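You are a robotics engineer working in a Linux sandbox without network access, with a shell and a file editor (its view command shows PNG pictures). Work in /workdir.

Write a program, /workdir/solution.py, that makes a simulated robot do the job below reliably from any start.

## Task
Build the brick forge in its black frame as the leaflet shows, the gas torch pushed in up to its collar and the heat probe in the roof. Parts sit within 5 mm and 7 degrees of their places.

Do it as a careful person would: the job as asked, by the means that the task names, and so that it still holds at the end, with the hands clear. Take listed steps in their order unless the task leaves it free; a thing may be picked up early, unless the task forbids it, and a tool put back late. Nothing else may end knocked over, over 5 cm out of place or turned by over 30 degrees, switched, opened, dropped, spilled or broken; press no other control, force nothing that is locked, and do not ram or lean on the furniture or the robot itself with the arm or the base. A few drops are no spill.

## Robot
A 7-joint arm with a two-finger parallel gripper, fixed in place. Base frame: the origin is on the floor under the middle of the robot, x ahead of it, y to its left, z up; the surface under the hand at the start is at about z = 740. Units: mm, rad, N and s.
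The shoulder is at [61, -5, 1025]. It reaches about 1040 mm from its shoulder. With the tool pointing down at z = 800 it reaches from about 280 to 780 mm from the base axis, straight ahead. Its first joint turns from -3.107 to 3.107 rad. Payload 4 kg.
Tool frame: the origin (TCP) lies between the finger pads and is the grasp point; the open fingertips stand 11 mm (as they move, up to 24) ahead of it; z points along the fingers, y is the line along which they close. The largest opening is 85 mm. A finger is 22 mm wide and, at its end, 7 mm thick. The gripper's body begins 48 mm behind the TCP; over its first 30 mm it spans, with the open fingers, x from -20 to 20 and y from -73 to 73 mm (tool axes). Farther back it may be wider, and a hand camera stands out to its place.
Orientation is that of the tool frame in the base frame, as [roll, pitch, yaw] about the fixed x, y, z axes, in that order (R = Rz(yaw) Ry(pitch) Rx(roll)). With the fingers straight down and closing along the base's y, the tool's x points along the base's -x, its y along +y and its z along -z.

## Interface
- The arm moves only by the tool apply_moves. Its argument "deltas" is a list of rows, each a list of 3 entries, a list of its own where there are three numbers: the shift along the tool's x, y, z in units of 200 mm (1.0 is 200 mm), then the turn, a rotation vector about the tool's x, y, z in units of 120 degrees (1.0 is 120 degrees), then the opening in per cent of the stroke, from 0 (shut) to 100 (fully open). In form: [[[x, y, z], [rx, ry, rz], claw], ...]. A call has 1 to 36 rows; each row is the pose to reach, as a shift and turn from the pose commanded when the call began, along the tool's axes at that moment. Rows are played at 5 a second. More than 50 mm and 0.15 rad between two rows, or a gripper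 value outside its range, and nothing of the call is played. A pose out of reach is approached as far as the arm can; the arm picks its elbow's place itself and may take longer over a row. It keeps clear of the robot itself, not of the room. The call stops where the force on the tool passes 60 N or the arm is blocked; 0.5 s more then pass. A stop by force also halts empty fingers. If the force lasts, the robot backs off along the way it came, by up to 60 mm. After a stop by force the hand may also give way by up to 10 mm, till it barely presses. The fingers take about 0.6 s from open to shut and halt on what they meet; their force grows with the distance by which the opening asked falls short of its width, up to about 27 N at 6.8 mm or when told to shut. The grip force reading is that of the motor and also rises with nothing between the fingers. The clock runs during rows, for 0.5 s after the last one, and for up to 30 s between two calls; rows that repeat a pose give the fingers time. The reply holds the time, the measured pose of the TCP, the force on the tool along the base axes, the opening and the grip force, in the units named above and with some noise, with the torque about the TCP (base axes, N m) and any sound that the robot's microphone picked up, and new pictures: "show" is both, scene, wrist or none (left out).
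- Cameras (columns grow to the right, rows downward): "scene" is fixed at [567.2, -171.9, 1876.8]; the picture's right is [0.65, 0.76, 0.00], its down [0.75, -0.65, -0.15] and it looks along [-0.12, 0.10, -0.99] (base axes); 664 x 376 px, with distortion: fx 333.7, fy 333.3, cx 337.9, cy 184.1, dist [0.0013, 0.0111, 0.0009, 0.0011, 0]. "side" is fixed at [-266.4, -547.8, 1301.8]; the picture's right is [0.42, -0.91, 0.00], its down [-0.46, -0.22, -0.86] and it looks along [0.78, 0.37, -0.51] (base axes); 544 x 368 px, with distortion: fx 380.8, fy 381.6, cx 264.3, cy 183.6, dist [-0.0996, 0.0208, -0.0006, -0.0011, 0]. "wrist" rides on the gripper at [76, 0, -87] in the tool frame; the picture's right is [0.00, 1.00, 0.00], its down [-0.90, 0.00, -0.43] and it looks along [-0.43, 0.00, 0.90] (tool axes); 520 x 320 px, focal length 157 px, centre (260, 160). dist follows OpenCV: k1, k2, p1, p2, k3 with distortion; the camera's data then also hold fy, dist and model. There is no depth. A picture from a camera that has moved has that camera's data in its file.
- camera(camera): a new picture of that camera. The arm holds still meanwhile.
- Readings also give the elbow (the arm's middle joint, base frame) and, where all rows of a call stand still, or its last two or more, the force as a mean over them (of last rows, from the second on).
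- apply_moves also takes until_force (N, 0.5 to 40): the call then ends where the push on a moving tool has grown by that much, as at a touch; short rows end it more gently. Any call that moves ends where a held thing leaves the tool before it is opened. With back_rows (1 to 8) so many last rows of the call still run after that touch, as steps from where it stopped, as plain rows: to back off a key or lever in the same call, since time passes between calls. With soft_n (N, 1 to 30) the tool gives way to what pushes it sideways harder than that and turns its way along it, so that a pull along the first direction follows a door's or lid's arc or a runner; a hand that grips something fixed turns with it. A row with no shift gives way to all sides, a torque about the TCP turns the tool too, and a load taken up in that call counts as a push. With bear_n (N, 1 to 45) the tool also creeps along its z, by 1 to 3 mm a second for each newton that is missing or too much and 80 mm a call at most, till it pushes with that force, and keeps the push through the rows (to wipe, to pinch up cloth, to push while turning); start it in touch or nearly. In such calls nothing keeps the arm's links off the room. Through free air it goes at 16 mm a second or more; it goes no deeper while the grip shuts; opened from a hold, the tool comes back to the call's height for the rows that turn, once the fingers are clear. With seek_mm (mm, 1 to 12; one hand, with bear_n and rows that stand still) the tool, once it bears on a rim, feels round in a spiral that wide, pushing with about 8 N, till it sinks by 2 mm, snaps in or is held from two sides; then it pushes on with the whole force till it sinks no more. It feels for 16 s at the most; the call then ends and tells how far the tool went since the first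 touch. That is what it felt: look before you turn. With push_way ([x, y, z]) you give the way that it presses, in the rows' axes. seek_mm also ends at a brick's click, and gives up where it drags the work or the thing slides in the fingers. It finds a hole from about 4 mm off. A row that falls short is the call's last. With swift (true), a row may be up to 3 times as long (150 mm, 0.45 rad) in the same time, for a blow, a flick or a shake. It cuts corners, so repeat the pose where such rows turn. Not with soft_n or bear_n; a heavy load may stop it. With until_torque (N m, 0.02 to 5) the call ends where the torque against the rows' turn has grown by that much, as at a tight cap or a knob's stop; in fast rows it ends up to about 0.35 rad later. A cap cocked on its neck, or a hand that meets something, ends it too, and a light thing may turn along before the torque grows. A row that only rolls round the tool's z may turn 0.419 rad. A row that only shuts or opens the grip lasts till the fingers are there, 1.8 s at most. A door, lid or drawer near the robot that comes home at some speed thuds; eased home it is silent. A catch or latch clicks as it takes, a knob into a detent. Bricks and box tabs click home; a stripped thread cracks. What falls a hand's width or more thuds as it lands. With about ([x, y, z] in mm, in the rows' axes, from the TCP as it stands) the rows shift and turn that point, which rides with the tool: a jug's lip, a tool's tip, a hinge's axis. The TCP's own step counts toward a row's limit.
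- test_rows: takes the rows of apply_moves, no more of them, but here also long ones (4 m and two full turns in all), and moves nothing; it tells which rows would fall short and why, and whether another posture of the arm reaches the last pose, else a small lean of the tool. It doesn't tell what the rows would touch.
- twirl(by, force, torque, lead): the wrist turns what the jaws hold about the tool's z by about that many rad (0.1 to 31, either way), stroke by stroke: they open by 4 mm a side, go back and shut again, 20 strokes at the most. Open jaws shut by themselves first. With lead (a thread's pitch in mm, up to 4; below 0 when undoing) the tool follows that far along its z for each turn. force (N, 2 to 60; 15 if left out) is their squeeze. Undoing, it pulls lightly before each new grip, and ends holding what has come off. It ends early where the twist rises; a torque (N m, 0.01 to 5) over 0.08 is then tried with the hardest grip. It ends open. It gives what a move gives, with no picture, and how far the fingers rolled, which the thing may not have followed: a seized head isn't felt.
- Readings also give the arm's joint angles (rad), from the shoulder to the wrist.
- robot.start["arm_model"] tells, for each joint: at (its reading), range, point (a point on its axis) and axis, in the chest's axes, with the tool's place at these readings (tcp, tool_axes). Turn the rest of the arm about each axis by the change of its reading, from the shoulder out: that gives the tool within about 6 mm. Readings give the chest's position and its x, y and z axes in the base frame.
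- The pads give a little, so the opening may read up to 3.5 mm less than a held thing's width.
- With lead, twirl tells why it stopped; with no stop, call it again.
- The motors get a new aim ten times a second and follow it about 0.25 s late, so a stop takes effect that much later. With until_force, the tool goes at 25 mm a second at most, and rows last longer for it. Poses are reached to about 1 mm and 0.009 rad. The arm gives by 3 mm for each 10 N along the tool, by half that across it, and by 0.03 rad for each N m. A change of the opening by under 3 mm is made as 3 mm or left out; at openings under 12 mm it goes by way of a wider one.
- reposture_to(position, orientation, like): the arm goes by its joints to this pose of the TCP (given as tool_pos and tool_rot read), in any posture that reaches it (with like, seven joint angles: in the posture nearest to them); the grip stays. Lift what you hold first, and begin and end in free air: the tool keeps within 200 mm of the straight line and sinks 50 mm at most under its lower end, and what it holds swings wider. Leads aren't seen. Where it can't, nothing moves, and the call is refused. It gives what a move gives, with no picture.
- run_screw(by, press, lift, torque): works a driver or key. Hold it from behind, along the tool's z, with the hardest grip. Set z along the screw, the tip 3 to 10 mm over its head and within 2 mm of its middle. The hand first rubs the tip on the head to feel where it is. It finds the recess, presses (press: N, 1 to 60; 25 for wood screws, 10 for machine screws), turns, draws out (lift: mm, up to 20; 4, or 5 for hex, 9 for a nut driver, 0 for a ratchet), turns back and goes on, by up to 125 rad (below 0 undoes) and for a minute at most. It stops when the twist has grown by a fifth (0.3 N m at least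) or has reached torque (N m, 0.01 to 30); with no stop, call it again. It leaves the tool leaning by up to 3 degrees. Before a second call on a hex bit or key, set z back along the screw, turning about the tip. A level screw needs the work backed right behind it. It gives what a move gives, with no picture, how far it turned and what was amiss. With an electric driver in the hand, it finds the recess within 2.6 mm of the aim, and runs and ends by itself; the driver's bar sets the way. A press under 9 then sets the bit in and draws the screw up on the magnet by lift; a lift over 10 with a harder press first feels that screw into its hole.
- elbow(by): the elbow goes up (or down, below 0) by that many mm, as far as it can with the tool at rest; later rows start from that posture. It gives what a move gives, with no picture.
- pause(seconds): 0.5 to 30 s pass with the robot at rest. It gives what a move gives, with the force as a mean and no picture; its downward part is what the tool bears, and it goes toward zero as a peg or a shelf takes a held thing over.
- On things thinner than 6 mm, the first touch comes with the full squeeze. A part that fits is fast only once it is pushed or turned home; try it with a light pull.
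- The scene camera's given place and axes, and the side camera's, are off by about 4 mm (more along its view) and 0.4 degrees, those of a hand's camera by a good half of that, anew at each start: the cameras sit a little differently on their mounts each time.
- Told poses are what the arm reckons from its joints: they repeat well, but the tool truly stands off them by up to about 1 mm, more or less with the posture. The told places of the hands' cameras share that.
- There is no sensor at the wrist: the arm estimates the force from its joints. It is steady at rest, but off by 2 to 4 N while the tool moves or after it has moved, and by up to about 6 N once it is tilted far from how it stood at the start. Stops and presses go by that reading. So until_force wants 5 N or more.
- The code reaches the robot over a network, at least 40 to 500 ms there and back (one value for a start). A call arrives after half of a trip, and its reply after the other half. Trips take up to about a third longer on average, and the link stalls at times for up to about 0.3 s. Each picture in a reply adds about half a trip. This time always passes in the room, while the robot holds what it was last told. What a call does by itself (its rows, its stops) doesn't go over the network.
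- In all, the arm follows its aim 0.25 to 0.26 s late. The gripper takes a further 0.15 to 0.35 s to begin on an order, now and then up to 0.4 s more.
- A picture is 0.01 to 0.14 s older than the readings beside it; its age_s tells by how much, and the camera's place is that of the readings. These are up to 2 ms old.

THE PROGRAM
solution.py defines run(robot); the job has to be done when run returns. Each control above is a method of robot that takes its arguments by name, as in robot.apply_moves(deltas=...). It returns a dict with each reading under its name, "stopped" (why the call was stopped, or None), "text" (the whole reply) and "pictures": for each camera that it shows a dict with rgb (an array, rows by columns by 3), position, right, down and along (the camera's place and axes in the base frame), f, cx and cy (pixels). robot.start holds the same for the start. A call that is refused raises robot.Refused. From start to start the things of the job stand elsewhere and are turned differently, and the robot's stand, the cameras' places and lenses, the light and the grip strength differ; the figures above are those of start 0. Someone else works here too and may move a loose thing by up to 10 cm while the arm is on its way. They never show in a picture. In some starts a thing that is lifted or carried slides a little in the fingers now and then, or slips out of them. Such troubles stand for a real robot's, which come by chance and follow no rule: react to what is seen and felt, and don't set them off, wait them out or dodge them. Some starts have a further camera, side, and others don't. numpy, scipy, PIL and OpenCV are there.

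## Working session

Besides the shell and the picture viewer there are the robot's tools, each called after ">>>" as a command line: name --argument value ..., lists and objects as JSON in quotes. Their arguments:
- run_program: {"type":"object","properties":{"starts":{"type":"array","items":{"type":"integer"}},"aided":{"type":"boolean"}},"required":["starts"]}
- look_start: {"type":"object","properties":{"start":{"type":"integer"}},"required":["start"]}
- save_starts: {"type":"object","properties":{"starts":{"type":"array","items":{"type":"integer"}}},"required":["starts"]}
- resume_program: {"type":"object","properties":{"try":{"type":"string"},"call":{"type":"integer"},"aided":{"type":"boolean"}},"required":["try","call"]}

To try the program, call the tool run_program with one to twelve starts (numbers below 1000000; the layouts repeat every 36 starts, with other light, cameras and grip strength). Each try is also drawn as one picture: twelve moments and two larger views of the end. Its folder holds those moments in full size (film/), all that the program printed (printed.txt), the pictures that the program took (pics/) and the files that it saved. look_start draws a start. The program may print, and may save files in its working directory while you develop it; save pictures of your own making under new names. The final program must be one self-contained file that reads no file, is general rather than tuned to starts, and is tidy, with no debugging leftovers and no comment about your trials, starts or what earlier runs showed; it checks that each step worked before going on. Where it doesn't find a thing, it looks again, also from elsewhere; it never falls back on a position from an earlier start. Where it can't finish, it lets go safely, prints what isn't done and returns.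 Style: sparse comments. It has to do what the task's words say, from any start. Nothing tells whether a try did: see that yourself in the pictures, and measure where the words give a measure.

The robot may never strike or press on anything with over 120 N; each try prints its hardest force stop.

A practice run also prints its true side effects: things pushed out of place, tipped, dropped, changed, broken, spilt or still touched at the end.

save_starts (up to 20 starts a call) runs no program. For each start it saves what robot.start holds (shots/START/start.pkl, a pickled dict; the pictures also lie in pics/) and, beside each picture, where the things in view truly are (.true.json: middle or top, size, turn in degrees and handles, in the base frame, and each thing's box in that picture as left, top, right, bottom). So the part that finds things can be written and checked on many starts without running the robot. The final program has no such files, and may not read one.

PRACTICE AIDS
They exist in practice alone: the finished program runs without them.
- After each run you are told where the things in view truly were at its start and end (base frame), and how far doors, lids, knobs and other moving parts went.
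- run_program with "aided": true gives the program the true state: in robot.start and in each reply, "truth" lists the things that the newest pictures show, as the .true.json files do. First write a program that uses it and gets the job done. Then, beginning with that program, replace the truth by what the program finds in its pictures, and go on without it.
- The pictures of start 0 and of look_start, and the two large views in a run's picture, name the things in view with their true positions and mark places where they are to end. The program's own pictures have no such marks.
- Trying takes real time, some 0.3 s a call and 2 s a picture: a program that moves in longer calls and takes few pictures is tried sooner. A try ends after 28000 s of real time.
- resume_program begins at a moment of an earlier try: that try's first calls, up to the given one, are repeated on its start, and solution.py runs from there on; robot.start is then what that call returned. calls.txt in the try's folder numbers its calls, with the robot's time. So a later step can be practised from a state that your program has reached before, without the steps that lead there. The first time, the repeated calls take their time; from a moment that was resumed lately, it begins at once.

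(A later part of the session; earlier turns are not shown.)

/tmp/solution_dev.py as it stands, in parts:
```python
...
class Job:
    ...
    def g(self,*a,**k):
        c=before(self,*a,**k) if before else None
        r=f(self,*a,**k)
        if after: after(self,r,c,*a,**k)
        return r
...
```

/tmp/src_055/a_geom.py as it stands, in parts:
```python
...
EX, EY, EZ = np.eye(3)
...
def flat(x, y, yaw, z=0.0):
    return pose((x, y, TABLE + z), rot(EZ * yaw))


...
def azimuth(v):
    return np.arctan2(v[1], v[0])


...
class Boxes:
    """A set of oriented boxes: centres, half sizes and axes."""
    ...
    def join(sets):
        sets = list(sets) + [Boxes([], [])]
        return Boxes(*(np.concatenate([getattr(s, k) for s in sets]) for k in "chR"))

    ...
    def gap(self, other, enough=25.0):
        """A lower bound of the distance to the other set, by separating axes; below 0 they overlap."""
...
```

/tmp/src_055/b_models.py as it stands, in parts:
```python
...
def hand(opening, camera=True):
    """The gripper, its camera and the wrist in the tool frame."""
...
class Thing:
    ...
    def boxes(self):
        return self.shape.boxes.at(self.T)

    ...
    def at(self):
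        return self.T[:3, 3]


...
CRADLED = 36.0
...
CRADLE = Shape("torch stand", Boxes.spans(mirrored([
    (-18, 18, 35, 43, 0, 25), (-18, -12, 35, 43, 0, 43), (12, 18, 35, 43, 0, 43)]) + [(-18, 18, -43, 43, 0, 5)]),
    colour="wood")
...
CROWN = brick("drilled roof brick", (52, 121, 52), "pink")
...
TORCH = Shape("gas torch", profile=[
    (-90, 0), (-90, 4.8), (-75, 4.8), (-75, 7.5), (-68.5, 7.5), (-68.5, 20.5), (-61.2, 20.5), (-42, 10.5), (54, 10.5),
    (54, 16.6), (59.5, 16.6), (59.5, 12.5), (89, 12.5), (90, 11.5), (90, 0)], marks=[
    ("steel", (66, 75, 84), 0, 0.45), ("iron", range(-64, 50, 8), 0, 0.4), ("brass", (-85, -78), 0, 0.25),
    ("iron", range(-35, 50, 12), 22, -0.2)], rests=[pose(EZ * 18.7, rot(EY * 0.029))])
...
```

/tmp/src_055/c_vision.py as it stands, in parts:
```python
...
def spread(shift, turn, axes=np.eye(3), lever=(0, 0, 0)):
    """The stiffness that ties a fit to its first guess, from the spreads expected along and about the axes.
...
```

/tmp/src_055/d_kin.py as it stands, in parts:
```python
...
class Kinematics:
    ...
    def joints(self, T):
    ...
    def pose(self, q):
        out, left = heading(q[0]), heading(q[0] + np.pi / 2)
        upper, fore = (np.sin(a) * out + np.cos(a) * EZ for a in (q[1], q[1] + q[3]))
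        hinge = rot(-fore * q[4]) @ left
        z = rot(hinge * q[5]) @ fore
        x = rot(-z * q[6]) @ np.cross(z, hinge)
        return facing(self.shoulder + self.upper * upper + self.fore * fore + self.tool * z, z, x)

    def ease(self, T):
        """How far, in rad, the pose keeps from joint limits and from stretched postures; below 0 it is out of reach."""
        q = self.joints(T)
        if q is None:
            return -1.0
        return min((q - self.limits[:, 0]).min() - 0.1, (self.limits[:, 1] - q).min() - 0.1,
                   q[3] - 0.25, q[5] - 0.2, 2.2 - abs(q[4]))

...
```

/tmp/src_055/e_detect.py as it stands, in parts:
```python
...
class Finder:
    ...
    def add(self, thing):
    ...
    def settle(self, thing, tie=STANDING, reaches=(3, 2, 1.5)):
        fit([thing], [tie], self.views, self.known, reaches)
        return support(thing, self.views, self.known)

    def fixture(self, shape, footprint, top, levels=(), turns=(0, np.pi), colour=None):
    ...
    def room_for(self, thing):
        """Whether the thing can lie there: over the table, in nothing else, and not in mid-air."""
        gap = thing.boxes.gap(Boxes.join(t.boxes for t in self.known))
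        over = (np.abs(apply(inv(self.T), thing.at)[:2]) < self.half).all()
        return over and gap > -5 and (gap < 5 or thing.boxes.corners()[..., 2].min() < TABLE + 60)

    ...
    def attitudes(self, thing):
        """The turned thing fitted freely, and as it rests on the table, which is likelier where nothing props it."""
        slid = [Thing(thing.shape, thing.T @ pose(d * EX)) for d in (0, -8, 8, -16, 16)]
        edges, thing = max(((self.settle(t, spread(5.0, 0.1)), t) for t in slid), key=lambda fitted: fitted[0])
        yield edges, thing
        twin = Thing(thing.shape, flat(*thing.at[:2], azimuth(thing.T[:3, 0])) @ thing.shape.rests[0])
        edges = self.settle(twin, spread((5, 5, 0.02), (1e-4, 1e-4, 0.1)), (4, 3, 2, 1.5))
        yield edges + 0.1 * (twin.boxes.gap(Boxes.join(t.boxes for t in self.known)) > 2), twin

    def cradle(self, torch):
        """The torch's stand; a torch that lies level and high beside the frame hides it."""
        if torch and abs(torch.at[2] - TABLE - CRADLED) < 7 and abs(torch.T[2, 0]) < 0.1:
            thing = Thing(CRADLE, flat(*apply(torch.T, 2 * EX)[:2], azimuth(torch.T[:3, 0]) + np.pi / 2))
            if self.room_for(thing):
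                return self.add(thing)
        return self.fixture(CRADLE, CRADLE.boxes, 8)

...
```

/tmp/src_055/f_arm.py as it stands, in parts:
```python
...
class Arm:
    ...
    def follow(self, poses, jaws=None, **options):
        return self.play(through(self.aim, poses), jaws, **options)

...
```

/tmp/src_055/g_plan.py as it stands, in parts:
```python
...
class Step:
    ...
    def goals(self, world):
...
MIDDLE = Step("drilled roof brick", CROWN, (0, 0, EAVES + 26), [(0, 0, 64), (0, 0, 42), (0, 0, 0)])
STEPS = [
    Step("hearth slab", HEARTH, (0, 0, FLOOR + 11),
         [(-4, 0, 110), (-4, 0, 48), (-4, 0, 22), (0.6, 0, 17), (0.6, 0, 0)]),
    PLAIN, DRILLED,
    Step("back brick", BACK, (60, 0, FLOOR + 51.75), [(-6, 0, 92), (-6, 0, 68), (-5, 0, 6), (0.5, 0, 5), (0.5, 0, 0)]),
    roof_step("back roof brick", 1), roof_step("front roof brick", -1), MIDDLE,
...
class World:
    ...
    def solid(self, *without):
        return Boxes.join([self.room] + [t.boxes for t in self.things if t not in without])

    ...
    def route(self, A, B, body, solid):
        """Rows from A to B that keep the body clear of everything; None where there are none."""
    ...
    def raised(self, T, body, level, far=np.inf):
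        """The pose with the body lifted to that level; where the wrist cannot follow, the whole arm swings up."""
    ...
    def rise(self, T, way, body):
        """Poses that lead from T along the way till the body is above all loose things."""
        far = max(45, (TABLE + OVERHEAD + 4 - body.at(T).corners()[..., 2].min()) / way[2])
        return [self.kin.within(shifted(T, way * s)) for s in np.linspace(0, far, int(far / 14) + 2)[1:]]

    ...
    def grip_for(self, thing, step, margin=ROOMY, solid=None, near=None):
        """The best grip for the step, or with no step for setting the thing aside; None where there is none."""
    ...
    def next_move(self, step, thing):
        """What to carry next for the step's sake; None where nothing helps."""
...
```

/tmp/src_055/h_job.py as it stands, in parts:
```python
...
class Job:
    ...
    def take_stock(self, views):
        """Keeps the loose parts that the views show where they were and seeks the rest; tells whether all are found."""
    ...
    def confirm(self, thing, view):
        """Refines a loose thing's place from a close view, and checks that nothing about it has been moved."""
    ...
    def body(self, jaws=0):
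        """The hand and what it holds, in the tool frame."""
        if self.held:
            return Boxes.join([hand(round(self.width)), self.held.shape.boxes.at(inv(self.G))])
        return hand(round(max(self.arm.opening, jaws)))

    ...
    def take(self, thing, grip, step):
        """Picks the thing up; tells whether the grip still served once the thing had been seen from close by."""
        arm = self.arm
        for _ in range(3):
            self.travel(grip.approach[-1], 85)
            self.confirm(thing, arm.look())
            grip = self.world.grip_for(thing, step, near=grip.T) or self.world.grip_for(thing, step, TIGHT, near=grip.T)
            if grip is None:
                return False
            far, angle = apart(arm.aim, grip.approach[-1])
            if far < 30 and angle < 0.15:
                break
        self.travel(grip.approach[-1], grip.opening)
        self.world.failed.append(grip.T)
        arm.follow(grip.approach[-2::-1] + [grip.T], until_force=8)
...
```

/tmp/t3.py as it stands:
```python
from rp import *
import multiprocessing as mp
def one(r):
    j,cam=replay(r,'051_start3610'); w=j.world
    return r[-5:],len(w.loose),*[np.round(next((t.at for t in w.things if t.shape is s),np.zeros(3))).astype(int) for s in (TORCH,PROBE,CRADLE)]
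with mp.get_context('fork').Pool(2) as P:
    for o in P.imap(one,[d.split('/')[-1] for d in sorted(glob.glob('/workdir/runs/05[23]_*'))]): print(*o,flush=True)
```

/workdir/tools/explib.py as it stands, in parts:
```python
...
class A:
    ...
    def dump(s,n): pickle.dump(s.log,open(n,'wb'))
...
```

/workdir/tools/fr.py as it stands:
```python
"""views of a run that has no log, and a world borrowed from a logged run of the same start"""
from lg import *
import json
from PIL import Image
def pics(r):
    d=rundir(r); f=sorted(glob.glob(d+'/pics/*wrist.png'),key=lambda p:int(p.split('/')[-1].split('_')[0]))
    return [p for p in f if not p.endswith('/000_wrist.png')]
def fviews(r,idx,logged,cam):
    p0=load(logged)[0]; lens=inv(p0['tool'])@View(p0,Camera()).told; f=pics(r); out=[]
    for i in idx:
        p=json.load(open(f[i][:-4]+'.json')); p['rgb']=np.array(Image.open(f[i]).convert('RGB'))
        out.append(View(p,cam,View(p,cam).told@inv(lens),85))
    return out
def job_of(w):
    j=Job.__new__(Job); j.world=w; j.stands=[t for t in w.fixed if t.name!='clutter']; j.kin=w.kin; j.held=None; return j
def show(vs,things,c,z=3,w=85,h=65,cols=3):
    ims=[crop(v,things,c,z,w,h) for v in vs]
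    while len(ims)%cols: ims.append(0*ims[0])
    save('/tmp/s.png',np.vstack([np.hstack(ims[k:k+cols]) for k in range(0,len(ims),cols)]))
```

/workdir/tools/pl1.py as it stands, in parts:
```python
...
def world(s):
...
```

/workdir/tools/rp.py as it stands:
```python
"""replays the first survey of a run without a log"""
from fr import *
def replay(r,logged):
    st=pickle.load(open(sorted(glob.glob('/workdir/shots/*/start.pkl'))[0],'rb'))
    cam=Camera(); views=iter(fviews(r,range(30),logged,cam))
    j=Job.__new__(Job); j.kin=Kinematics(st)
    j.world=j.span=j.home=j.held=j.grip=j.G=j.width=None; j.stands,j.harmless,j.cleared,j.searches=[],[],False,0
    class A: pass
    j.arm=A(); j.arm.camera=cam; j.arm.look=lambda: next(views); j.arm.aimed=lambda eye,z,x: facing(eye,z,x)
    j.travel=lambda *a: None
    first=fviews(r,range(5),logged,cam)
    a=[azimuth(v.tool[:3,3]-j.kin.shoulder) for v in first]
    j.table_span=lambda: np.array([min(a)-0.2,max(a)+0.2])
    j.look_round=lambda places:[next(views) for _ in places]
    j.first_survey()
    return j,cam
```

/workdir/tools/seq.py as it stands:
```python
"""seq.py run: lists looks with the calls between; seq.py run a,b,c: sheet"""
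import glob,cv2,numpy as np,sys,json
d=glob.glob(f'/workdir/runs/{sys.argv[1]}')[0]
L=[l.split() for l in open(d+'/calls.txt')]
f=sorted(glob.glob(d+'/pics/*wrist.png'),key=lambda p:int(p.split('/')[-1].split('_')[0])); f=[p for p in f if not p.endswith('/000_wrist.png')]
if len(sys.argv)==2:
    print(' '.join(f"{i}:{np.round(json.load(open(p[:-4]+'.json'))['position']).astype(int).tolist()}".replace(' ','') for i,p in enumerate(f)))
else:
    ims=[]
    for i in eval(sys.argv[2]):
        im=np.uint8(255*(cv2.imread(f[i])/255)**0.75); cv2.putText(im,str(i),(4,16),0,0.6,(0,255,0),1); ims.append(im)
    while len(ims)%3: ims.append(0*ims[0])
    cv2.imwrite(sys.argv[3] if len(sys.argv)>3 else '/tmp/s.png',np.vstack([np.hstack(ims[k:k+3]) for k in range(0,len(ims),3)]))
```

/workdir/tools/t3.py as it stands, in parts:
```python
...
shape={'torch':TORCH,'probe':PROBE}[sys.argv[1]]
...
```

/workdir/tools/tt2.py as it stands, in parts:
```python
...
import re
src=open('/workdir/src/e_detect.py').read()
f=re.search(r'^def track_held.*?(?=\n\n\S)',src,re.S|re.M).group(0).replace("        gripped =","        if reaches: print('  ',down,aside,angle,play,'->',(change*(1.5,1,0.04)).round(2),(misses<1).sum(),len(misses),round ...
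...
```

>>> run_program --starts '[14412,14413,14414,14415,14416,14417,14418,14419,14420,14421,14422,14423]' --aided false

```text
start 14412: the program ran to its end; ended at 820 s after 451 calls; force stops 0; side effects: none; picture: runs/055_start14412/film.png
truly, at the start (base frame, mm): hearth slab middle [520.0, -469.0, 751.0], turned -115.0 degrees; plain wall brick middle [583.0, -397.0, 778.0], turned 39.0 degrees; drilled wall brick middle [438.0, -248.0, 778.0], turned -92.0 degrees; back brick middle [292.0, -259.0, 770.0], turned -103.0 degrees; roof brick middle [501.0, -85.0, 756.0], turned 50.0 degrees; door brick middle [343.0, -598.0, 781.0], turned 93.0 degrees; roof brick middle [140.0, -411.0, 756.0], turned -142.0 degrees; door brick middle [383.0, -373.0, 781.0], turned 106.0 degrees; drilled roof brick middle [223.0, -733.0, 766.0], turned 125.0 degrees; gas torch middle [-22.0, -670.0, 759.0], turned -135.0 degrees; heat probe middle [386.0, -489.0, 767.0], turned 97.0 degrees
truly, at the end (base frame, mm): hearth slab middle [344.0, -471.0, 765.0], turned -135.0 degrees; plain wall brick middle [376.0, -439.0, 798.0], turned 45.0 degrees; drilled wall brick middle [312.0, -503.0, 798.0], turned 45.0 degrees; back brick middle [386.0, -513.0, 806.0], turned 45.0 degrees; roof brick middle [306.0, -433.0, 852.0], turned -135.0 degrees; door brick middle [245.0, -430.0, 795.0], turned -135.0 degrees; roof brick middle [381.0, -508.0, 852.0], turned 45.0 degrees; door brick middle [303.0, -373.0, 795.0], turned -135.0 degrees; drilled roof brick middle [343.0, -470.0, 862.0], turned -135.0 degrees; gas torch middle [257.0, -556.0, 798.0], turned -135.0 degrees; heat probe middle [343.0, -470.0, 868.0], turned 87.0 degrees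; leaflet middle [542.0, -738.0, 873.0], turned -138.0 degrees
plain wall: the wall brick has slipped out of the fingers
the forge is built

start 14413: the program ran to its end; ended at 1012 s after 547 calls; force stops 0; side effects: none; picture: runs/055_start14413/film.png
truly, at the start (base frame, mm): hearth slab middle [625.0, 111.0, 751.0], turned 167.0 degrees; plain wall brick middle [333.0, 204.0, 778.0], turned 24.0 degrees; drilled wall brick middle [476.0, 453.0, 778.0], turned 128.0 degrees; back brick middle [477.0, 172.0, 770.0], turned -96.0 degrees; roof brick middle [323.0, 410.0, 756.0], turned 34.0 degrees; door brick middle [301.0, 89.0, 781.0], turned 15.0 degrees; roof brick middle [322.0, -344.0, 756.0], turned -1.0 degrees; door brick middle [323.0, -194.0, 781.0], turned -2.0 degrees; drilled roof brick middle [571.0, -360.0, 766.0], turned -124.0 degrees; gas torch middle [499.0, -85.0, 759.0], turned -169.0 degrees; heat probe middle [618.0, -245.0, 750.0], turned 102.0 degrees
truly, at the end (base frame, mm): hearth slab middle [476.0, 11.0, 765.0], turned -90.0 degrees; plain wall brick middle [476.0, 56.0, 798.0], turned 90.0 degrees; drilled wall brick middle [476.0, -35.0, 798.0], turned 90.0 degrees; back brick middle [536.0, 11.0, 806.0], turned 90.0 degrees; roof brick middle [422.0, 10.0, 852.0], turned 90.0 degrees; door brick middle [378.0, 51.0, 795.0], turned 90.0 degrees; roof brick middle [528.0, 10.0, 852.0], turned 90.0 degrees; door brick middle [378.0, -30.0, 795.0], turned -90.0 degrees; drilled roof brick middle [475.0, 10.0, 862.0], turned 90.0 degrees; gas torch middle [476.0, -111.0, 798.0], turned -90.0 degrees; heat probe middle [474.0, 11.0, 868.0], turned -124.0 degrees; leaflet middle [809.0,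 -53.0, 873.0], turned -88.0 degrees
drilled wall: the wall brick has slipped out of the fingers
front roof brick: the fingers met something on their way to the roof brick
heat probe: the heat probe has slipped out of the fingers
heat probe: the heat probe has slipped out of the fingers
the forge is built

start 14414: the program ran to its end; ended at 691 s after 338 calls; force stops 0; side effects: none; picture: runs/055_start14414/film.png
truly, at the start (base frame, mm): hearth slab middle [682.0, 251.0, 751.0], turned -170.0 degrees; plain wall brick middle [606.0, 565.0, 778.0], turned -35.0 degrees; drilled wall brick middle [435.0, 567.0, 778.0], turned 84.0 degrees; back brick middle [464.0, 400.0, 770.0], turned -96.0 degrees; roof brick middle [610.0, 415.0, 756.0], turned 176.0 degrees; door brick middle [410.0, 30.0, 781.0], turned 50.0 degrees; roof brick middle [375.0, -48.0, 756.0], turned -175.0 degrees; door brick middle [411.0, -132.0, 781.0], turned 89.0 degrees; drilled roof brick middle [661.0, -73.0, 766.0], turned -3.0 degrees; gas torch middle [533.0, 218.0, 778.0], turned 97.0 degrees; heat probe middle [670.0, 82.0, 750.0], turned 21.0 degrees
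truly, at the end (base frame, mm): hearth slab middle [526.0, 260.0, 765.0], turned 90.0 degrees; plain wall brick middle [526.0, 306.0, 798.0], turned -90.0 degrees; drilled wall brick middle [526.0, 215.0, 798.0], turned 90.0 degrees; back brick middle [586.0, 260.0, 806.0], turned -90.0 degrees; roof brick middle [578.0, 260.0, 852.0], turned -90.0 degrees; door brick middle [429.0, 301.0, 795.0], turned -90.0 degrees; roof brick middle [473.0, 261.0, 852.0], turned -90.0 degrees; door brick middle [428.0, 220.0, 795.0], turned -90.0 degrees; drilled roof brick middle [525.0, 261.0, 862.0], turned 90.0 degrees; gas torch middle [526.0, 138.0, 798.0], turned -90.0 degrees; heat probe middle [524.0, 261.0, 868.0], turned 167.0 degrees; leaflet middle [858.0, 274.0, 873.0], turned -91.0 degrees
the forge is built

start 14415: the program ran to its end; ended at 632 s after 347 calls; force stops 0; side effects: none; picture: runs/055_start14415/film.png
truly, at the start (base frame, mm): hearth slab middle [540.0, 424.0, 751.0], turned 126.0 degrees; plain wall brick middle [576.0, 645.0, 778.0], turned -90.0 degrees; drilled wall brick middle [611.0, 564.0, 778.0], turned 113.0 degrees; back brick middle [351.0, 470.0, 770.0], turned 20.0 degrees; roof brick middle [418.0, 588.0, 756.0], turned 42.0 degrees; door brick middle [663.0, 154.0, 781.0], turned -3.0 degrees; roof brick middle [384.0, -122.0, 756.0], turned -66.0 degrees; door brick middle [639.0, -65.0, 781.0], turned 176.0 degrees; drilled roof brick middle [600.0, -167.0, 766.0], turned 146.0 degrees; gas torch middle [420.0, 220.0, 777.0], turned -159.0 degrees; heat probe middle [423.0, 28.0, 750.0], turned -44.0 degrees
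truly, at the end (base frame, mm): hearth slab middle [526.0, 210.0, 765.0], turned 90.0 degrees; plain wall brick middle [525.0, 256.0, 798.0], turned -90.0 degrees; drilled wall brick middle [525.0, 165.0, 798.0], turned -90.0 degrees; back brick middle [585.0, 211.0, 806.0], turned 90.0 degrees; roof brick middle [472.0, 210.0, 852.0], turned 90.0 degrees; door brick middle [429.0, 251.0, 795.0], turned 90.0 degrees; roof brick middle [578.0, 211.0, 852.0], turned 90.0 degrees; door brick middle [428.0, 170.0, 795.0], turned -90.0 degrees; drilled roof brick middle [525.0, 211.0, 862.0], turned 90.0 degrees; gas torch middle [525.0, 89.0, 798.0], turned -90.0 degrees; heat probe middle [526.0, 211.0, 868.0], turned 43.0 degrees; leaflet middle [814.0, 256.0, 873.0], turned -91.0 degrees
the forge is built

start 14416: the program ran to its end; ended at 1317 s after 629 calls; force stops 0; side effects: none; picture: runs/055_start14416/film.png
truly, at the start (base frame, mm): hearth slab middle [534.0, 326.0, 751.0], turned -94.0 degrees; plain wall brick middle [635.0, 64.0, 778.0], turned 149.0 degrees; drilled wall brick middle [543.0, 475.0, 778.0], turned -69.0 degrees; back brick middle [310.0, 324.0, 770.0], turned -98.0 degrees; roof brick middle [382.0, 460.0, 756.0], turned -107.0 degrees; door brick middle [385.0, 309.0, 781.0], turned 37.0 degrees; roof brick middle [353.0, -216.0, 756.0], turned -116.0 degrees; door brick middle [282.0, 190.0, 781.0], turned 113.0 degrees; drilled roof brick middle [385.0, -19.0, 766.0], turned -162.0 degrees; gas torch middle [445.0, -165.0, 776.0], turned -90.0 degrees; heat probe middle [302.0, 93.0, 750.0], turned 3.0 degrees
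truly, at the end (base frame, mm): hearth slab middle [476.0, 160.0, 765.0], turned -90.0 degrees; plain wall brick middle [475.0, 205.0, 798.0], turned -90.0 degrees; drilled wall brick middle [475.0, 115.0, 798.0], turned 90.0 degrees; back brick middle [535.0, 161.0, 806.0], turned 90.0 degrees; roof brick middle [528.0, 161.0, 852.0], turned 90.0 degrees; door brick middle [379.0, 120.0, 795.0], turned -90.0 degrees; roof brick middle [423.0, 161.0, 852.0], turned -90.0 degrees; door brick middle [379.0, 201.0, 795.0], turned -90.0 degrees; drilled roof brick middle [476.0, 160.0, 862.0], turned 90.0 degrees; gas torch middle [475.0, 39.0, 798.0], turned -90.0 degrees; heat probe middle [477.0, 160.0, 868.0], turned 79.0 degrees; leaflet middle [813.0, 155.0, 873.0], turned -89.0 degrees
hearth slab: the hearth slab has slipped out of the fingers
hearth slab: the fingers met something on their way to the hearth slab
hearth slab: the hearth slab has slipped out of the fingers
right door: the door brick has slipped out of the fingers
right door: the door brick has slipped out of the fingers
right door: the door brick has slipped out of the fingers
the forge is built

start 14417: the program ran to its end; ended at 616 s after 359 calls; force stops 0; side effects: none; picture: runs/055_start14417/film.png
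truly, at the start (base frame, mm): hearth slab middle [378.0, 270.0, 751.0], turned 178.0 degrees; plain wall brick middle [667.0, 332.0, 778.0], turned -65.0 degrees; drilled wall brick middle [636.0, 486.0, 778.0], turned -34.0 degrees; back brick middle [707.0, 125.0, 770.0], turned -155.0 degrees; roof brick middle [527.0, 334.0, 756.0], turned -66.0 degrees; door brick middle [449.0, -158.0, 781.0], turned -20.0 degrees; roof brick middle [446.0, -262.0, 756.0], turned 110.0 degrees; door brick middle [481.0, -83.0, 781.0], turned -130.0 degrees; drilled roof brick middle [679.0, -172.0, 766.0], turned 137.0 degrees; gas torch middle [545.0, -215.0, 776.0], turned -90.0 degrees; heat probe middle [726.0, 24.0, 750.0], turned 97.0 degrees
truly, at the end (base frame, mm): hearth slab middle [576.0, 110.0, 765.0], turned -90.0 degrees; plain wall brick middle [575.0, 155.0, 798.0], turned -90.0 degrees; drilled wall brick middle [575.0, 65.0, 798.0], turned -90.0 degrees; back brick middle [636.0, 110.0, 806.0], turned -90.0 degrees; roof brick middle [628.0, 110.0, 852.0], turned -90.0 degrees; door brick middle [449.0, -158.0, 781.0], turned -20.0 degrees; roof brick middle [522.0, 111.0, 852.0], turned 90.0 degrees; door brick middle [481.0, -83.0, 781.0], turned -130.0 degrees; drilled roof brick middle [575.0, 111.0, 862.0], turned -90.0 degrees; gas torch middle [545.0, -215.0, 776.0], turned -90.0 degrees; heat probe middle [726.0, 24.0, 750.0], turned 97.0 degrees; work gloves middle [885.0, -352.0, 753.0], turned -81.0 degrees; leaflet middle [902.0, 65.0, 873.0], turned -90.0 degrees
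plain wall: the wall brick has slipped out of the fingers
front roof brick: something new lies near the roof brick
drilled roof brick: the drilled roof brick has slipped out of the fingers
gas torch: the fingers met something on their way to the gas torch
gas torch: no free way for the arm
gas torch: no free way for the arm
gas torch: no free way for the arm
gas torch: no free way for the arm
gas torch: no free way for the arm
gas torch: no free way for the arm
gas torch: no free way for the arm
stopped: the gas torch could not be placed
stopped: no free way for the arm
not done: gas torch, heat probe, left door, right door

start 14418: the program ran to its end; ended at 677 s after 346 calls; force stops 0; side effects: none; picture: runs/055_start14418/film.png
truly, at the start (base frame, mm): hearth slab middle [697.0, -337.0, 751.0], turned -38.0 degrees; plain wall brick middle [676.0, -98.0, 778.0], turned 38.0 degrees; drilled wall brick middle [850.0, -29.0, 778.0], turned 170.0 degrees; back brick middle [359.0, -187.0, 770.0], turned 72.0 degrees; roof brick middle [695.0, 45.0, 756.0], turned -47.0 degrees; door brick middle [460.0, -87.0, 781.0], turned 72.0 degrees; roof brick middle [379.0, -269.0, 756.0], turned 45.0 degrees; door brick middle [288.0, -325.0, 781.0], turned -67.0 degrees; drilled roof brick middle [560.0, -464.0, 766.0], turned -134.0 degrees; gas torch middle [339.0, -431.0, 776.0], turned -135.0 degrees; heat probe middle [415.0, -514.0, 750.0], turned 106.0 degrees
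truly, at the end (base frame, mm): hearth slab middle [591.0, -223.0, 765.0], turned 45.0 degrees; plain wall brick middle [622.0, -192.0, 798.0], turned 45.0 degrees; drilled wall brick middle [558.0, -255.0, 798.0], turned -135.0 degrees; back brick middle [634.0, -266.0, 806.0], turned -135.0 degrees; roof brick middle [554.0, -186.0, 852.0], turned -135.0 degrees; door brick middle [551.0, -126.0, 795.0], turned -135.0 degrees; roof brick middle [628.0, -260.0, 852.0], turned 45.0 degrees; door brick middle [494.0, -183.0, 795.0], turned 45.0 degrees; drilled roof brick middle [591.0, -223.0, 862.0], turned 45.0 degrees; gas torch middle [504.0, -308.0, 798.0], turned -135.0 degrees; heat probe middle [591.0, -224.0, 868.0], turned -9.0 degrees
the forge is built

start 14419: the program ran to its end; ended at 774 s after 425 calls; force stops 0; side effects: none; picture: runs/055_start14419/film.png
truly, at the start (base frame, mm): hearth slab middle [580.0, 289.0, 751.0], turned -80.0 degrees; plain wall brick middle [440.0, 268.0, 778.0], turned 20.0 degrees; drilled wall brick middle [767.0, 508.0, 778.0], turned -18.0 degrees; back brick middle [779.0, 124.0, 770.0], turned -112.0 degrees; roof brick middle [527.0, 427.0, 756.0], turned -6.0 degrees; door brick middle [749.0, 283.0, 781.0], turned -64.0 degrees; roof brick middle [760.0, -86.0, 756.0], turned -137.0 degrees; door brick middle [440.0, 93.0, 781.0], turned 37.0 degrees; drilled roof brick middle [480.0, -23.0, 766.0], turned -2.0 degrees; gas torch middle [500.0, -242.0, 759.0], turned -79.0 degrees; heat probe middle [595.0, 71.0, 753.0], turned 71.0 degrees
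truly, at the end (base frame, mm): hearth slab middle [626.0, 161.0, 765.0], turned -90.0 degrees; plain wall brick middle [625.0, 205.0, 798.0], turned 90.0 degrees; drilled wall brick middle [626.0, 115.0, 798.0], turned -90.0 degrees; back brick middle [686.0, 160.0, 806.0], turned 90.0 degrees; roof brick middle [573.0, 161.0, 852.0], turned -90.0 degrees; door brick middle [529.0, 120.0, 795.0], turned -90.0 degrees; roof brick middle [678.0, 160.0, 852.0], turned -90.0 degrees; door brick middle [529.0, 201.0, 795.0], turned -90.0 degrees; drilled roof brick middle [626.0, 161.0, 862.0], turned 90.0 degrees; gas torch middle [626.0, 39.0, 798.0], turned -90.0 degrees; heat probe middle [626.0, 160.0, 868.0], turned 67.0 degrees
back roof brick: the roof brick is not between the fingers as it should be
the forge is built

start 14420: the program ran to its end; ended at 784 s after 405 calls; force stops 0; side effects: none; picture: runs/055_start14420/film.png
truly, at the start (base frame, mm): hearth slab middle [580.0, 476.0, 751.0], turned 136.0 degrees; plain wall brick middle [381.0, 330.0, 778.0], turned 6.0 degrees; drilled wall brick middle [558.0, 646.0, 778.0], turned -51.0 degrees; back brick middle [710.0, 329.0, 770.0], turned 168.0 degrees; roof brick middle [413.0, 516.0, 756.0], turned 21.0 degrees; door brick middle [358.0, 137.0, 781.0], turned 157.0 degrees; roof brick middle [443.0, 18.0, 756.0], turned -173.0 degrees; door brick middle [679.0, 245.0, 781.0], turned -120.0 degrees; drilled roof brick middle [702.0, -123.0, 766.0], turned 123.0 degrees; gas torch middle [732.0, 76.0, 759.0], turned -81.0 degrees; heat probe middle [479.0, 136.0, 750.0], turned 108.0 degrees
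truly, at the end (base frame, mm): hearth slab middle [576.0, 261.0, 765.0], turned 90.0 degrees; plain wall brick middle [576.0, 305.0, 798.0], turned -90.0 degrees; drilled wall brick middle [576.0, 215.0, 798.0], turned -90.0 degrees; back brick middle [636.0, 262.0, 806.0], turned -90.0 degrees; roof brick middle [522.0, 261.0, 852.0], turned -90.0 degrees; door brick middle [478.0, 302.0, 795.0], turned -90.0 degrees; roof brick middle [628.0, 261.0, 852.0], turned 90.0 degrees; door brick middle [477.0, 219.0, 795.0], turned -90.0 degrees; drilled roof brick middle [575.0, 261.0, 862.0], turned -90.0 degrees; gas torch middle [576.0, 139.0, 798.0], turned -90.0 degrees; heat probe middle [574.0, 261.0, 868.0], turned 56.0 degrees
gas torch: something new lies near the gas torch
the forge is built

start 14421: the program ran to its end; ended at 821 s after 472 calls; force stops 0; side effects: none; picture: runs/055_start14421/film.png
truly, at the start (base frame, mm): hearth slab middle [691.0, 294.0, 751.0], turned 178.0 degrees; plain wall brick middle [536.0, 337.0, 778.0], turned -58.0 degrees; drilled wall brick middle [676.0, 555.0, 778.0], turned -10.0 degrees; back brick middle [416.0, 294.0, 770.0], turned 83.0 degrees; roof brick middle [474.0, 451.0, 756.0], turned 3.0 degrees; door brick middle [640.0, 78.0, 781.0], turned -5.0 degrees; roof brick middle [367.0, -235.0, 756.0], turned 82.0 degrees; door brick middle [395.0, -13.0, 781.0], turned 129.0 degrees; drilled roof brick middle [679.0, -52.0, 766.0], turned 103.0 degrees; gas torch middle [528.0, -247.0, 759.0], turned -154.0 degrees; heat probe middle [671.0, -241.0, 750.0], turned -34.0 degrees
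truly, at the end (base frame, mm): hearth slab middle [526.0, 159.0, 765.0], turned -90.0 degrees; plain wall brick middle [525.0, 206.0, 798.0], turned -90.0 degrees; drilled wall brick middle [526.0, 115.0, 798.0], turned 90.0 degrees; back brick middle [586.0, 161.0, 806.0], turned -90.0 degrees; roof brick middle [578.0, 161.0, 852.0], turned 90.0 degrees; door brick middle [429.0, 120.0, 795.0], turned -90.0 degrees; roof brick middle [472.0, 161.0, 852.0], turned -90.0 degrees; door brick middle [428.0, 201.0, 795.0], turned -90.0 degrees; drilled roof brick middle [525.0, 161.0, 862.0], turned 90.0 degrees; gas torch middle [525.0, 39.0, 798.0], turned -90.0 degrees; heat probe middle [525.0, 161.0, 868.0], turned -167.0 degrees; leaflet middle [847.0, 211.0, 873.0], turned -92.0 degrees
hearth slab: the hearth slab has slipped out of the fingers
plain wall: the wall brick has slipped out of the fingers
back roof brick: the roof brick has slipped out of the fingers
the forge is built

start 14422: the program ran to its end; ended at 1234 s after 676 calls; force stops 0; side effects: none; picture: runs/055_start14422/film.png
truly, at the start (base frame, mm): hearth slab middle [451.0, 678.0, 751.0], turned 109.0 degrees; plain wall brick middle [583.0, 413.0, 778.0], turned 67.0 degrees; drilled wall brick middle [348.0, 316.0, 778.0], turned 15.0 degrees; back brick middle [630.0, 265.0, 770.0], turned -72.0 degrees; roof brick middle [422.0, 531.0, 756.0], turned 140.0 degrees; door brick middle [538.0, -48.0, 781.0], turned -152.0 degrees; roof brick middle [363.0, 78.0, 756.0], turned -120.0 degrees; door brick middle [660.0, 175.0, 781.0], turned -6.0 degrees; drilled roof brick middle [632.0, -46.0, 766.0], turned -123.0 degrees; gas torch middle [491.0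, 104.0, 759.0], turned -81.0 degrees; heat probe middle [547.0, -167.0, 750.0], turned 59.0 degrees
truly, at the end (base frame, mm): hearth slab middle [526.0, 260.0, 765.0], turned -90.0 degrees; plain wall brick middle [526.0, 306.0, 798.0], turned -90.0 degrees; drilled wall brick middle [526.0, 215.0, 798.0], turned 90.0 degrees; back brick middle [585.0, 260.0, 806.0], turned 90.0 degrees; roof brick middle [473.0, 261.0, 852.0], turned -90.0 degrees; door brick middle [429.0, 220.0, 795.0], turned -90.0 degrees; roof brick middle [578.0, 260.0, 852.0], turned 90.0 degrees; door brick middle [428.0, 301.0, 795.0], turned -91.0 degrees; drilled roof brick middle [526.0, 260.0, 862.0], turned 90.0 degrees; gas torch middle [526.0, 139.0, 798.0], turned -90.0 degrees; heat probe middle [526.0, 261.0, 868.0], turned -171.0 degrees; leaflet middle [808.0, 230.0, 873.0], turned -88.0 degrees
back brick: the back brick has slipped out of the fingers
back brick: the back brick has slipped out of the fingers
gas torch: the gas torch has slipped out of the fingers
gas torch: something new lies near the gas torch
heat probe: the heat probe has slipped out of the fingers
heat probe: the heat probe has slipped out of the fingers
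the forge is built

start 14423: the program ran to its end; ended at 656 s after 356 calls; force stops 0; side effects: none; picture: runs/055_start14423/film.png
truly, at the start (base frame, mm): hearth slab middle [564.0, 287.0, 751.0], turned 93.0 degrees; plain wall brick middle [591.0, 367.0, 778.0], turned 89.0 degrees; drilled wall brick middle [607.0, 516.0, 778.0], turned 164.0 degrees; back brick middle [460.0, 433.0, 770.0], turned -43.0 degrees; roof brick middle [407.0, 228.0, 756.0], turned 85.0 degrees; door brick middle [697.0, 50.0, 781.0], turned 7.0 degrees; roof brick middle [443.0, -305.0, 756.0], turned -103.0 degrees; door brick middle [467.0, -87.0, 781.0], turned 28.0 degrees; drilled roof brick middle [664.0, -222.0, 766.0], turned -86.0 degrees; gas torch middle [545.0, -215.0, 776.0], turned -90.0 degrees; heat probe middle [470.0, -12.0, 750.0], turned -114.0 degrees
truly, at the end (base frame, mm): hearth slab middle [576.0, 111.0, 765.0], turned 90.0 degrees; plain wall brick middle [576.0, 156.0, 798.0], turned -90.0 degrees; drilled wall brick middle [575.0, 66.0, 798.0], turned -90.0 degrees; back brick middle [636.0, 111.0, 806.0], turned 90.0 degrees; roof brick middle [628.0, 110.0, 852.0], turned 90.0 degrees; door brick middle [478.0, 69.0, 795.0], turned -90.0 degrees; roof brick middle [523.0, 111.0, 852.0], turned -90.0 degrees; door brick middle [479.0, 152.0, 795.0], turned -90.0 degrees; drilled roof brick middle [575.0, 111.0, 862.0], turned 90.0 degrees; gas torch middle [575.0, -11.0, 798.0], turned -90.0 degrees; heat probe middle [575.0, 112.0, 868.0], turned 167.0 degrees; leaflet middle [896.0, 110.0, 873.0], turned -91.0 degrees
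the forge is built
```

```bash
cd /workdir/tools; tail -42 ../runs/055_start14417/calls.txt | tr '\n' ';'; python3 - 055_start14417 < seq.py | tr ' ' '\n' | tail -14 | tr '\n' ' '
```

```text
318 507.1 s camera;319 522.2 s apply_moves;320 523.3 s pause;321 523.4 s camera;322 526.6 s apply_moves;323 529.4 s apply_moves;324 531.2 s apply_moves;325 532.3 s pause;326 532.4 s camera;327 535.0 s apply_moves;328 536.1 s pause;329 536.2 s camera;330 539.7 s apply_moves;331 542.5 s apply_moves;332 543.9 s apply_moves;333 545.0 s pause;334 545.0 s camera;335 548.3 s apply_moves;336 549.4 s pause;337 549.5 s camera;338 551.6 s apply_moves;339 553.0 s apply_moves;340 554.0 s pause;341 554.1 s camera;342 566.9 s apply_moves;343 569.3 s apply_moves;344 571.6 s apply_moves;345 572.7 s pause;346 572.8 s camera;347 584.6 s apply_moves;348 585.6 s pause;349 585.7 s camera;350 596.3 s apply_moves;351 600.5 s apply_moves;352 601.7 s apply_moves;353 604.3 s apply_moves;354 606.2 s apply_moves;355 608.5 s apply_moves;356 610.4 s apply_moves;357 612.6 s apply_moves;358 614.4 s apply_moves;359 616.3 s apply_moves;76:[663,-77,1040] 77:[493,-154,1140] 78:[476,198,1140] 79:[443,352,1140] 80:[579,28,1140] 81:[478,-310,1140] 82:[733,-223,940] 83:[734,-223,886] 84:[734,-222,986] 85:[576,188,1022] 86:[576,188,982] 87:[576,187,1026] 88:[579,-284,933] 89:[611,-303,934] 
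```

View /workdir/runs/055_start14417/film.png

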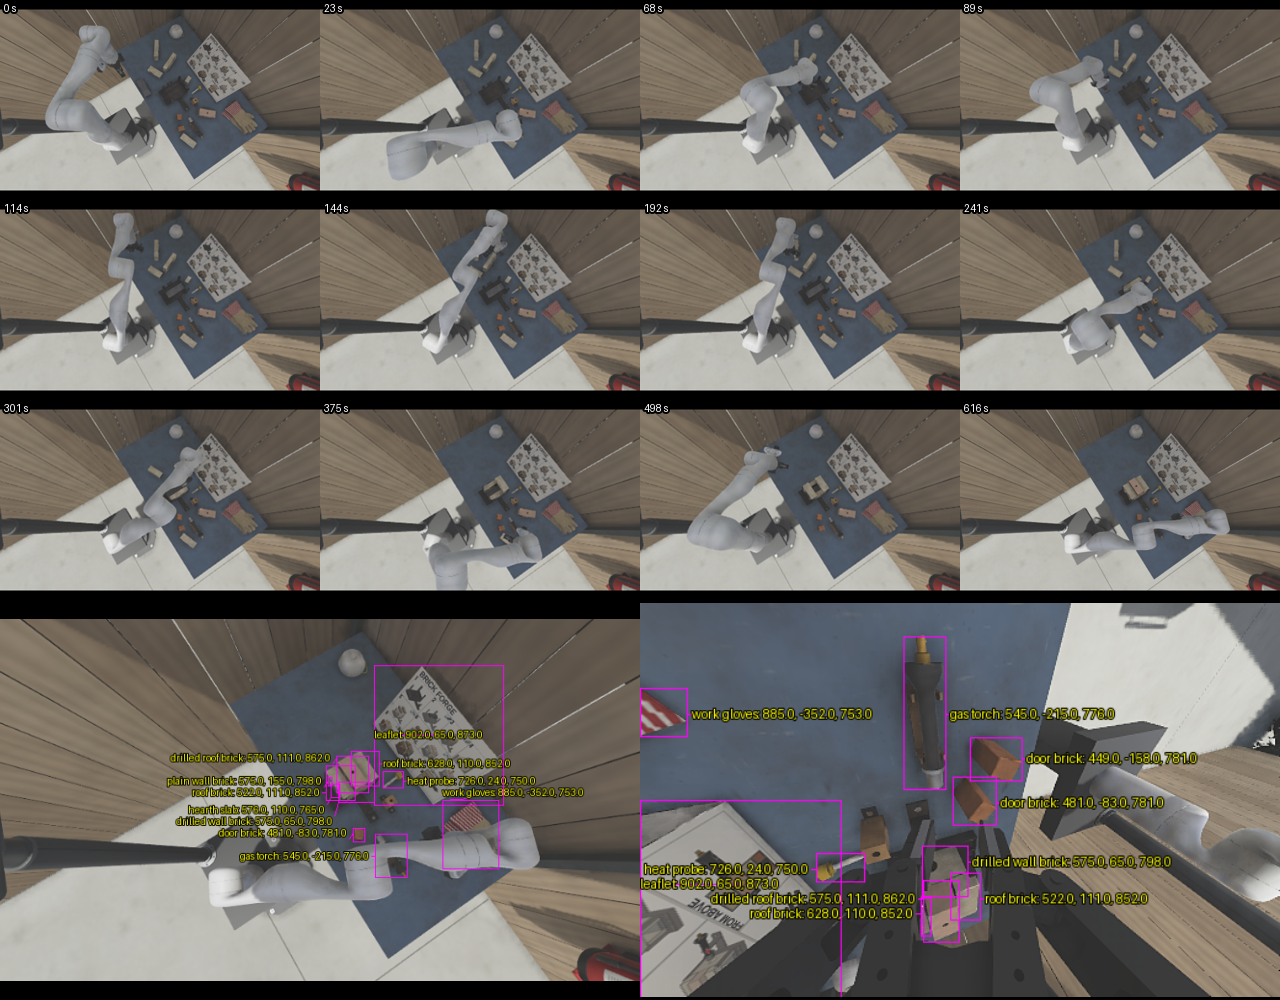

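```bash
cd /workdir/tools; cat > /tmp/t.py <<'EOF'
from rp import *
r='055_start14417'
j,cam=replay(r,'051_start3610'); w=j.world
for s in STEPS[:7]:
    t=[t for t in w.loose if t.shape is s.shape][0]; w.loose.remove(t); t.T=s.goals(w)[0]; w.placed[s]=t
for t in w.loose+w.fixed: print(t.name,np.round(t.at,1),np.round(t.T[:3,0],2))
V=fviews(r,range(73,82),'051_start3610',cam)
crown=w.placed.pop(MIDDLE)
j.take_stock(V)
w.loose=[t for t in w.loose if t.shape is not CROWN]; w.placed[MIDDLE]=crown
print()
for t in w.loose+w.fixed: print(t.name,np.round(t.at,1),np.round(t.T[:3,0],2))
torch=[t for t in w.loose if t.shape is TORCH][0]
def say(g): print('G',np.round(g.G[:3,3],1),'z',np.round(g.T[:3,2],2),'x',np.round(g.T[:3,0],2),'T',np.round(g.T[:3,3],1),g.opening,round(g.cost,2),np.round(w.kin.joints(g.approach[-1]),2))
m=w.next_move(STEPS[7],torch); print(m.step); say(m.grip); g=m.grip
vs=fviews(r,[88,89],'051_start3610',cam)
for v in vs:
    print('view',np.round(v.tool[:3,3]),np.round(v.tool[:3,2],2),np.round(v.tool[:3,0],2),np.round(w.kin.joints(v.tool),2),w.kin.ease(v.tool))
    j.confirm(torch,v); print(torch.at,torch.T[:3,0]); g=w.grip_for(torch,m.step,near=g.T); say(g)
print(w.kin.limits)
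T=g.approach[-1]
for k in range(8):
    T=w.rise(T,EZ,hand(g.opening))[-1]; print(np.round(T[:3,3]),np.round(w.kin.joints(T),2),round(w.kin.ease(T),2))
pickle.dump(([(t.name,t.T) for t in w.things],g.approach[-1]),open('/tmp/w.pkl','wb'))
show(vs,w.things,np.array([545,-215,770.]),4,75,65,2)
EOF
python3 - < /tmp/t.py
```

```text
door brick [481.1 -81.9 781. ] [-0.77  0.64  0.  ]
door brick [ 449.2 -157.3  781. ] [0.36 0.93 0.  ]
heat probe [726.9  24.8 750.4] [-0.99 -0.07 -0.13]
gas torch [ 547.3 -214.8  771.4] [-0.01  1.    0.05]
leaflet [810.9  65.7 740. ] [ 1. -0.  0.]
probe stand [656.  -43.6 740. ] [1. 0. 0.]
clutter [ 882.4 -341.4  740. ] [0.99 0.12 0.  ]
clutter [883.5 580.5 740. ] [0. 1. 0.]
clutter [ 946.5 -123.   740. ] [0. 1. 0.]

door brick [481.1 -81.9 781. ] [-0.77  0.64  0.  ]
door brick [ 449.2 -157.3  781. ] [0.36 0.93 0.  ]
heat probe [726.9  24.8 750.4] [-0.99 -0.07 -0.13]
gas torch [ 545.  -214.9  775.1] [-0.    1.    0.01]
leaflet [810.9  65.7 740. ] [ 1. -0.  0.]
probe stand [656.  -43.6 740. ] [1. 0. 0.]
torch stand [ 545.  -212.9  740. ] [-1. -0.  0.]
clutter [ 892.  -339.6  740. ] [0.98 0.21 0.  ]
clutter [874.9 580.4 740. ] [1.   0.06 0.  ]
clutter [ 874.5 -124.5  740. ] [0. 1. 0.]
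clutter [ 945. -123.  740.] [0. 1. 0.]
None
G [10.   0.  11.2] z [-0.    0.01 -1.  ] x [ 0.   -1.   -0.01] T [ 545.  -205.   786.4] 47 0.4 [-0.41  0.69  0.    1.48 -0.01  0.97 -1.16]
view [ 552. -188.  874.] [-0.38  0.26 -0.89] [-0.09 -0.96 -0.25] [-0.42  1.05  0.    0.8  -0.09  1.76 -1.2 ] 0.17755475679984997
[ 544.79309571 -213.92574302  775.99981984] [-8.30335376e-04  9.99999655e-01 -6.45027411e-07]
G [10.   0.  11.2] z [ 0. -0. -1.] x [ 0. -1.  0.] T [ 544.8 -203.9  787.2] 47 0.4 [-0.4   0.69  0.    1.49  0.    0.97 -1.17]
view [ 585. -210.  873.] [-0.38  0.23 -0.9 ] [-0.09 -0.97 -0.21] [-0.41  1.18  0.    0.51 -0.07  1.91 -1.21] 0.028603165049190776
[ 544.68448311 -214.2383164   775.99976994] [-4.23579349e-04  9.99999910e-01 -4.79940470e-07]
G [10.   0.  11.2] z [ 0. -0. -1.] x [ 0. -1.  0.] T [ 544.7 -204.2  787.2] 47 0.4 [-0.4   0.69  0.    1.49  0.    0.97 -1.17]
[[-3.05433  3.05433]
 [-2.19911  2.19911]
 [-3.05433  3.05433]
 [ 0.03491  2.53073]
 [-3.05433  3.05433]
 [-2.04204  2.04204]
 [-3.05433  3.05433]]
[ 545. -204.  906.] [-0.4   0.63  0.    1.43  0.    1.08 -1.17] 0.86
[ 545. -204.  951.] [-0.4   0.59  0.    1.36  0.    1.2  -1.17] 0.74
[ 545. -204.  996.] [-0.4   0.55  0.    1.26  0.    1.32 -1.17] 0.62
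[ 545. -204. 1041.] [-0.4   0.53  0.    1.15  0.    1.46 -1.17] 0.49
[ 545. -204. 1086.] [-0.4   0.53  0.    1.02  0.    1.6  -1.17] 0.35
[ 545. -204. 1131.] [-0.4   0.54  0.    0.85  0.    1.75 -1.17] 0.19
[ 545. -204. 1176.] [-0.4   0.58  0.    0.63  0.    1.93 -1.17] 0.01
[ 541. -203. 1221.] [-0.4   0.67  0.    0.3   0.    2.17 -1.17] -0.23
```

View /tmp/s.png

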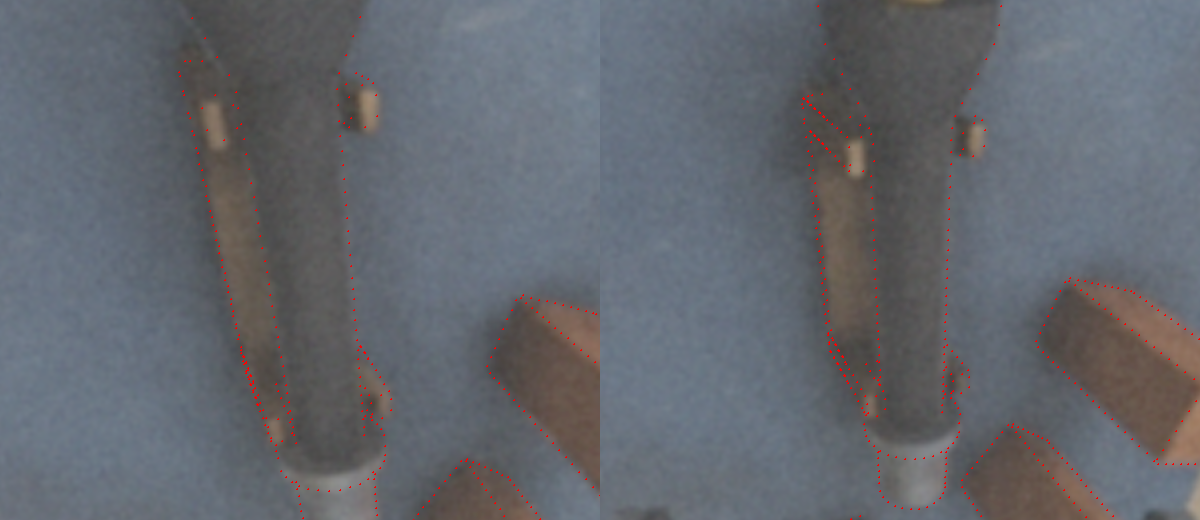

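```bash
cd /workdir; python3 - <<'EOF'
def sub(p,a,b):
    s=open(p).read(); assert s.count(a)==1,a; open(p,'w').write(s.replace(a,b))
E='src/e_detect.py'; H='src/h_job.py'
sub(E,'''        """The turned thing fitted freely, and as it rests on the table, which is likelier where nothing props it."""
''','''        """The turned thing fitted freely, and as it lies on the table or its stand: likelier where nothing props it."""
''')
sub(E,'''        twin = Thing(thing.shape, flat(*thing.at[:2], azimuth(thing.T[:3, 0])) @ thing.shape.rests[0])
        edges = self.settle(twin, spread((5, 5, 0.02), (1e-4, 1e-4, 0.1)), (4, 3, 2, 1.5))
        yield edges + 0.1 * (twin.boxes.gap(Boxes.join(t.boxes for t in self.known)) > 2), twin
''','''        for rest, bonus in [(thing.shape.rests[0], 0.1)] + [(pose(CRADLED * EZ), 0.05)] * (thing.shape is TORCH):
            twin = Thing(thing.shape, flat(*thing.at[:2], azimuth(thing.T[:3, 0])) @ rest)
            edges = self.settle(twin, spread((5, 5, 0.02), (1e-4, 1e-4, 0.1)), (4, 3, 2, 1.5))
            yield edges + bonus * (twin.boxes.gap(Boxes.join(t.boxes for t in self.known)) > 2), twin
''')
sub(E,'''            if self.room_for(thing):
                return self.add(thing)
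        return self.fixture(CRADLE''','''            if thing.boxes.gap(Boxes.join(t.boxes for t in self.known if t is not torch)) > -5:
                return self.add(thing)
        return self.fixture(CRADLE''')
sub(H,'''        arm = self.arm
        arm.follow(self.world.rise(arm.aim, EZ, self.body()), until_force=15)
        if not arm.in_posture:
            arm.follow([self.world.raised(arm.aim, self.body(), 270)])
''','''        arm, world, body = self.arm, self.world, self.body()
        way_up = itertools.takewhile(lambda T: self.kin.ease(T) > -0.03, world.rise(arm.aim, EZ, body))
        arm.follow(list(way_up), until_force=15)
        if not (arm.in_posture and world.route(arm.aim, self.home, body, world.solid(self.held))):
            arm.follow([world.raised(arm.aim, body, 270)])
''')
EOF
awk 'length>120{print FILENAME": "FNR}' src/*.py; cd tools; sed -i 's/05\[23\]_/05[235]_/' /tmp/t3.py; timeout 578 python3 - < /tmp/t3.py
```

```text
10824 11 [599  65 776] [748 122 750] [ 546 -212  740]
10825 11 [ 614 -266  759] [469   0 750] [ 547 -211  740]
10826 11 [656 226 759] [498  81 750] [676  95 740]
10827 11 [ 544 -519  776] [ 552 -328  754] [ 544 -517  740]
10828 11 [723  67 759] [673 161 750] [ 545 -211  740]
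10829 11 [ 445 -165  776] [632 193 750] [ 445 -163  740]
10830 11 [ 441 -261  759] [673 123 750] [ 495 -161  740]
10831 11 [ 718 -250  759] [587 149 772] [ 544 -213  740]
10832 11 [ 332 -156  759] [ 421 -206  750] [ 495 -161  740]
10833 11 [ 437 -372  759] [452 -87 751] [ 201 -429  740]
10834 11 [495 -10 759] [288 171 750] [445 -61 740]
10835 11 [ 667 -167  759] [737 -36 750] [ 598 -110  740]
14400 11 [ 388 -312  759] [ 661 -235  750] [ 306 -393  740]
14401 11 [ 495 -163  776] [ 688 -218  750] [ 495 -161  740]
14402 11 [ 546 -215  776] [722  11 750] [ 546 -213  740]
14403 11 [753 129 759] [682 174 750] [545 -62 740]
14404 11 [474 -93 762] [486 167 750] [ 494 -260  740]
14405 11 [ 445 -215  776] [ 578 -195  750] [ 445 -213  740]
14406 11 [679  92 776] [505 164 750] [678  93 740]
14407 11 [302 263 759] [514 132 750] [676  94 740]
14408 11 [467   3 759] [ 433 -120  750] [444 -12 740]
14409 11 [548  26 758] [498  82 750] [ 546 -112  740]
14410 11 [392 -31 759] [ 463 -211  755] [ 445 -213  740]
14411 11 [ 492 -228  759] [741 -40 750] [ 546 -210  740]
14412 11 [ -24 -671  759] [ 385 -489  768] [  95 -675  740]
14413 11 [497 -85 758] [ 617 -245  750] [ 444 -312  740]
14414 11 [534 221 776] [670  85 750] [496 -60 740]
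14415 11 [420 220 776] [424  28 750] [ 495 -112  740]
14416 11 [ 445 -166  776] [301  92 750] [ 445 -164  740]
14417 11 [ 546 -214  776] [727  25 750] [ 546 -212  740]
14418 11 [ 339 -432  776] [ 414 -516  750] [ 340 -431  740]
14419 11 [ 500 -242  759] [594  70 754] [ 594 -161  740]
14420 11 [731  76 759] [477 135 750] [544 -62 740]
14421 11 [ 528 -247  759] [ 670 -242  750] [ 495 -163  740]
14422 11 [492 104 759] [ 548 -168  750] [496 -61 740]
14423 11 [ 546 -215  776] [471 -12 750] [ 546 -213  740]
```

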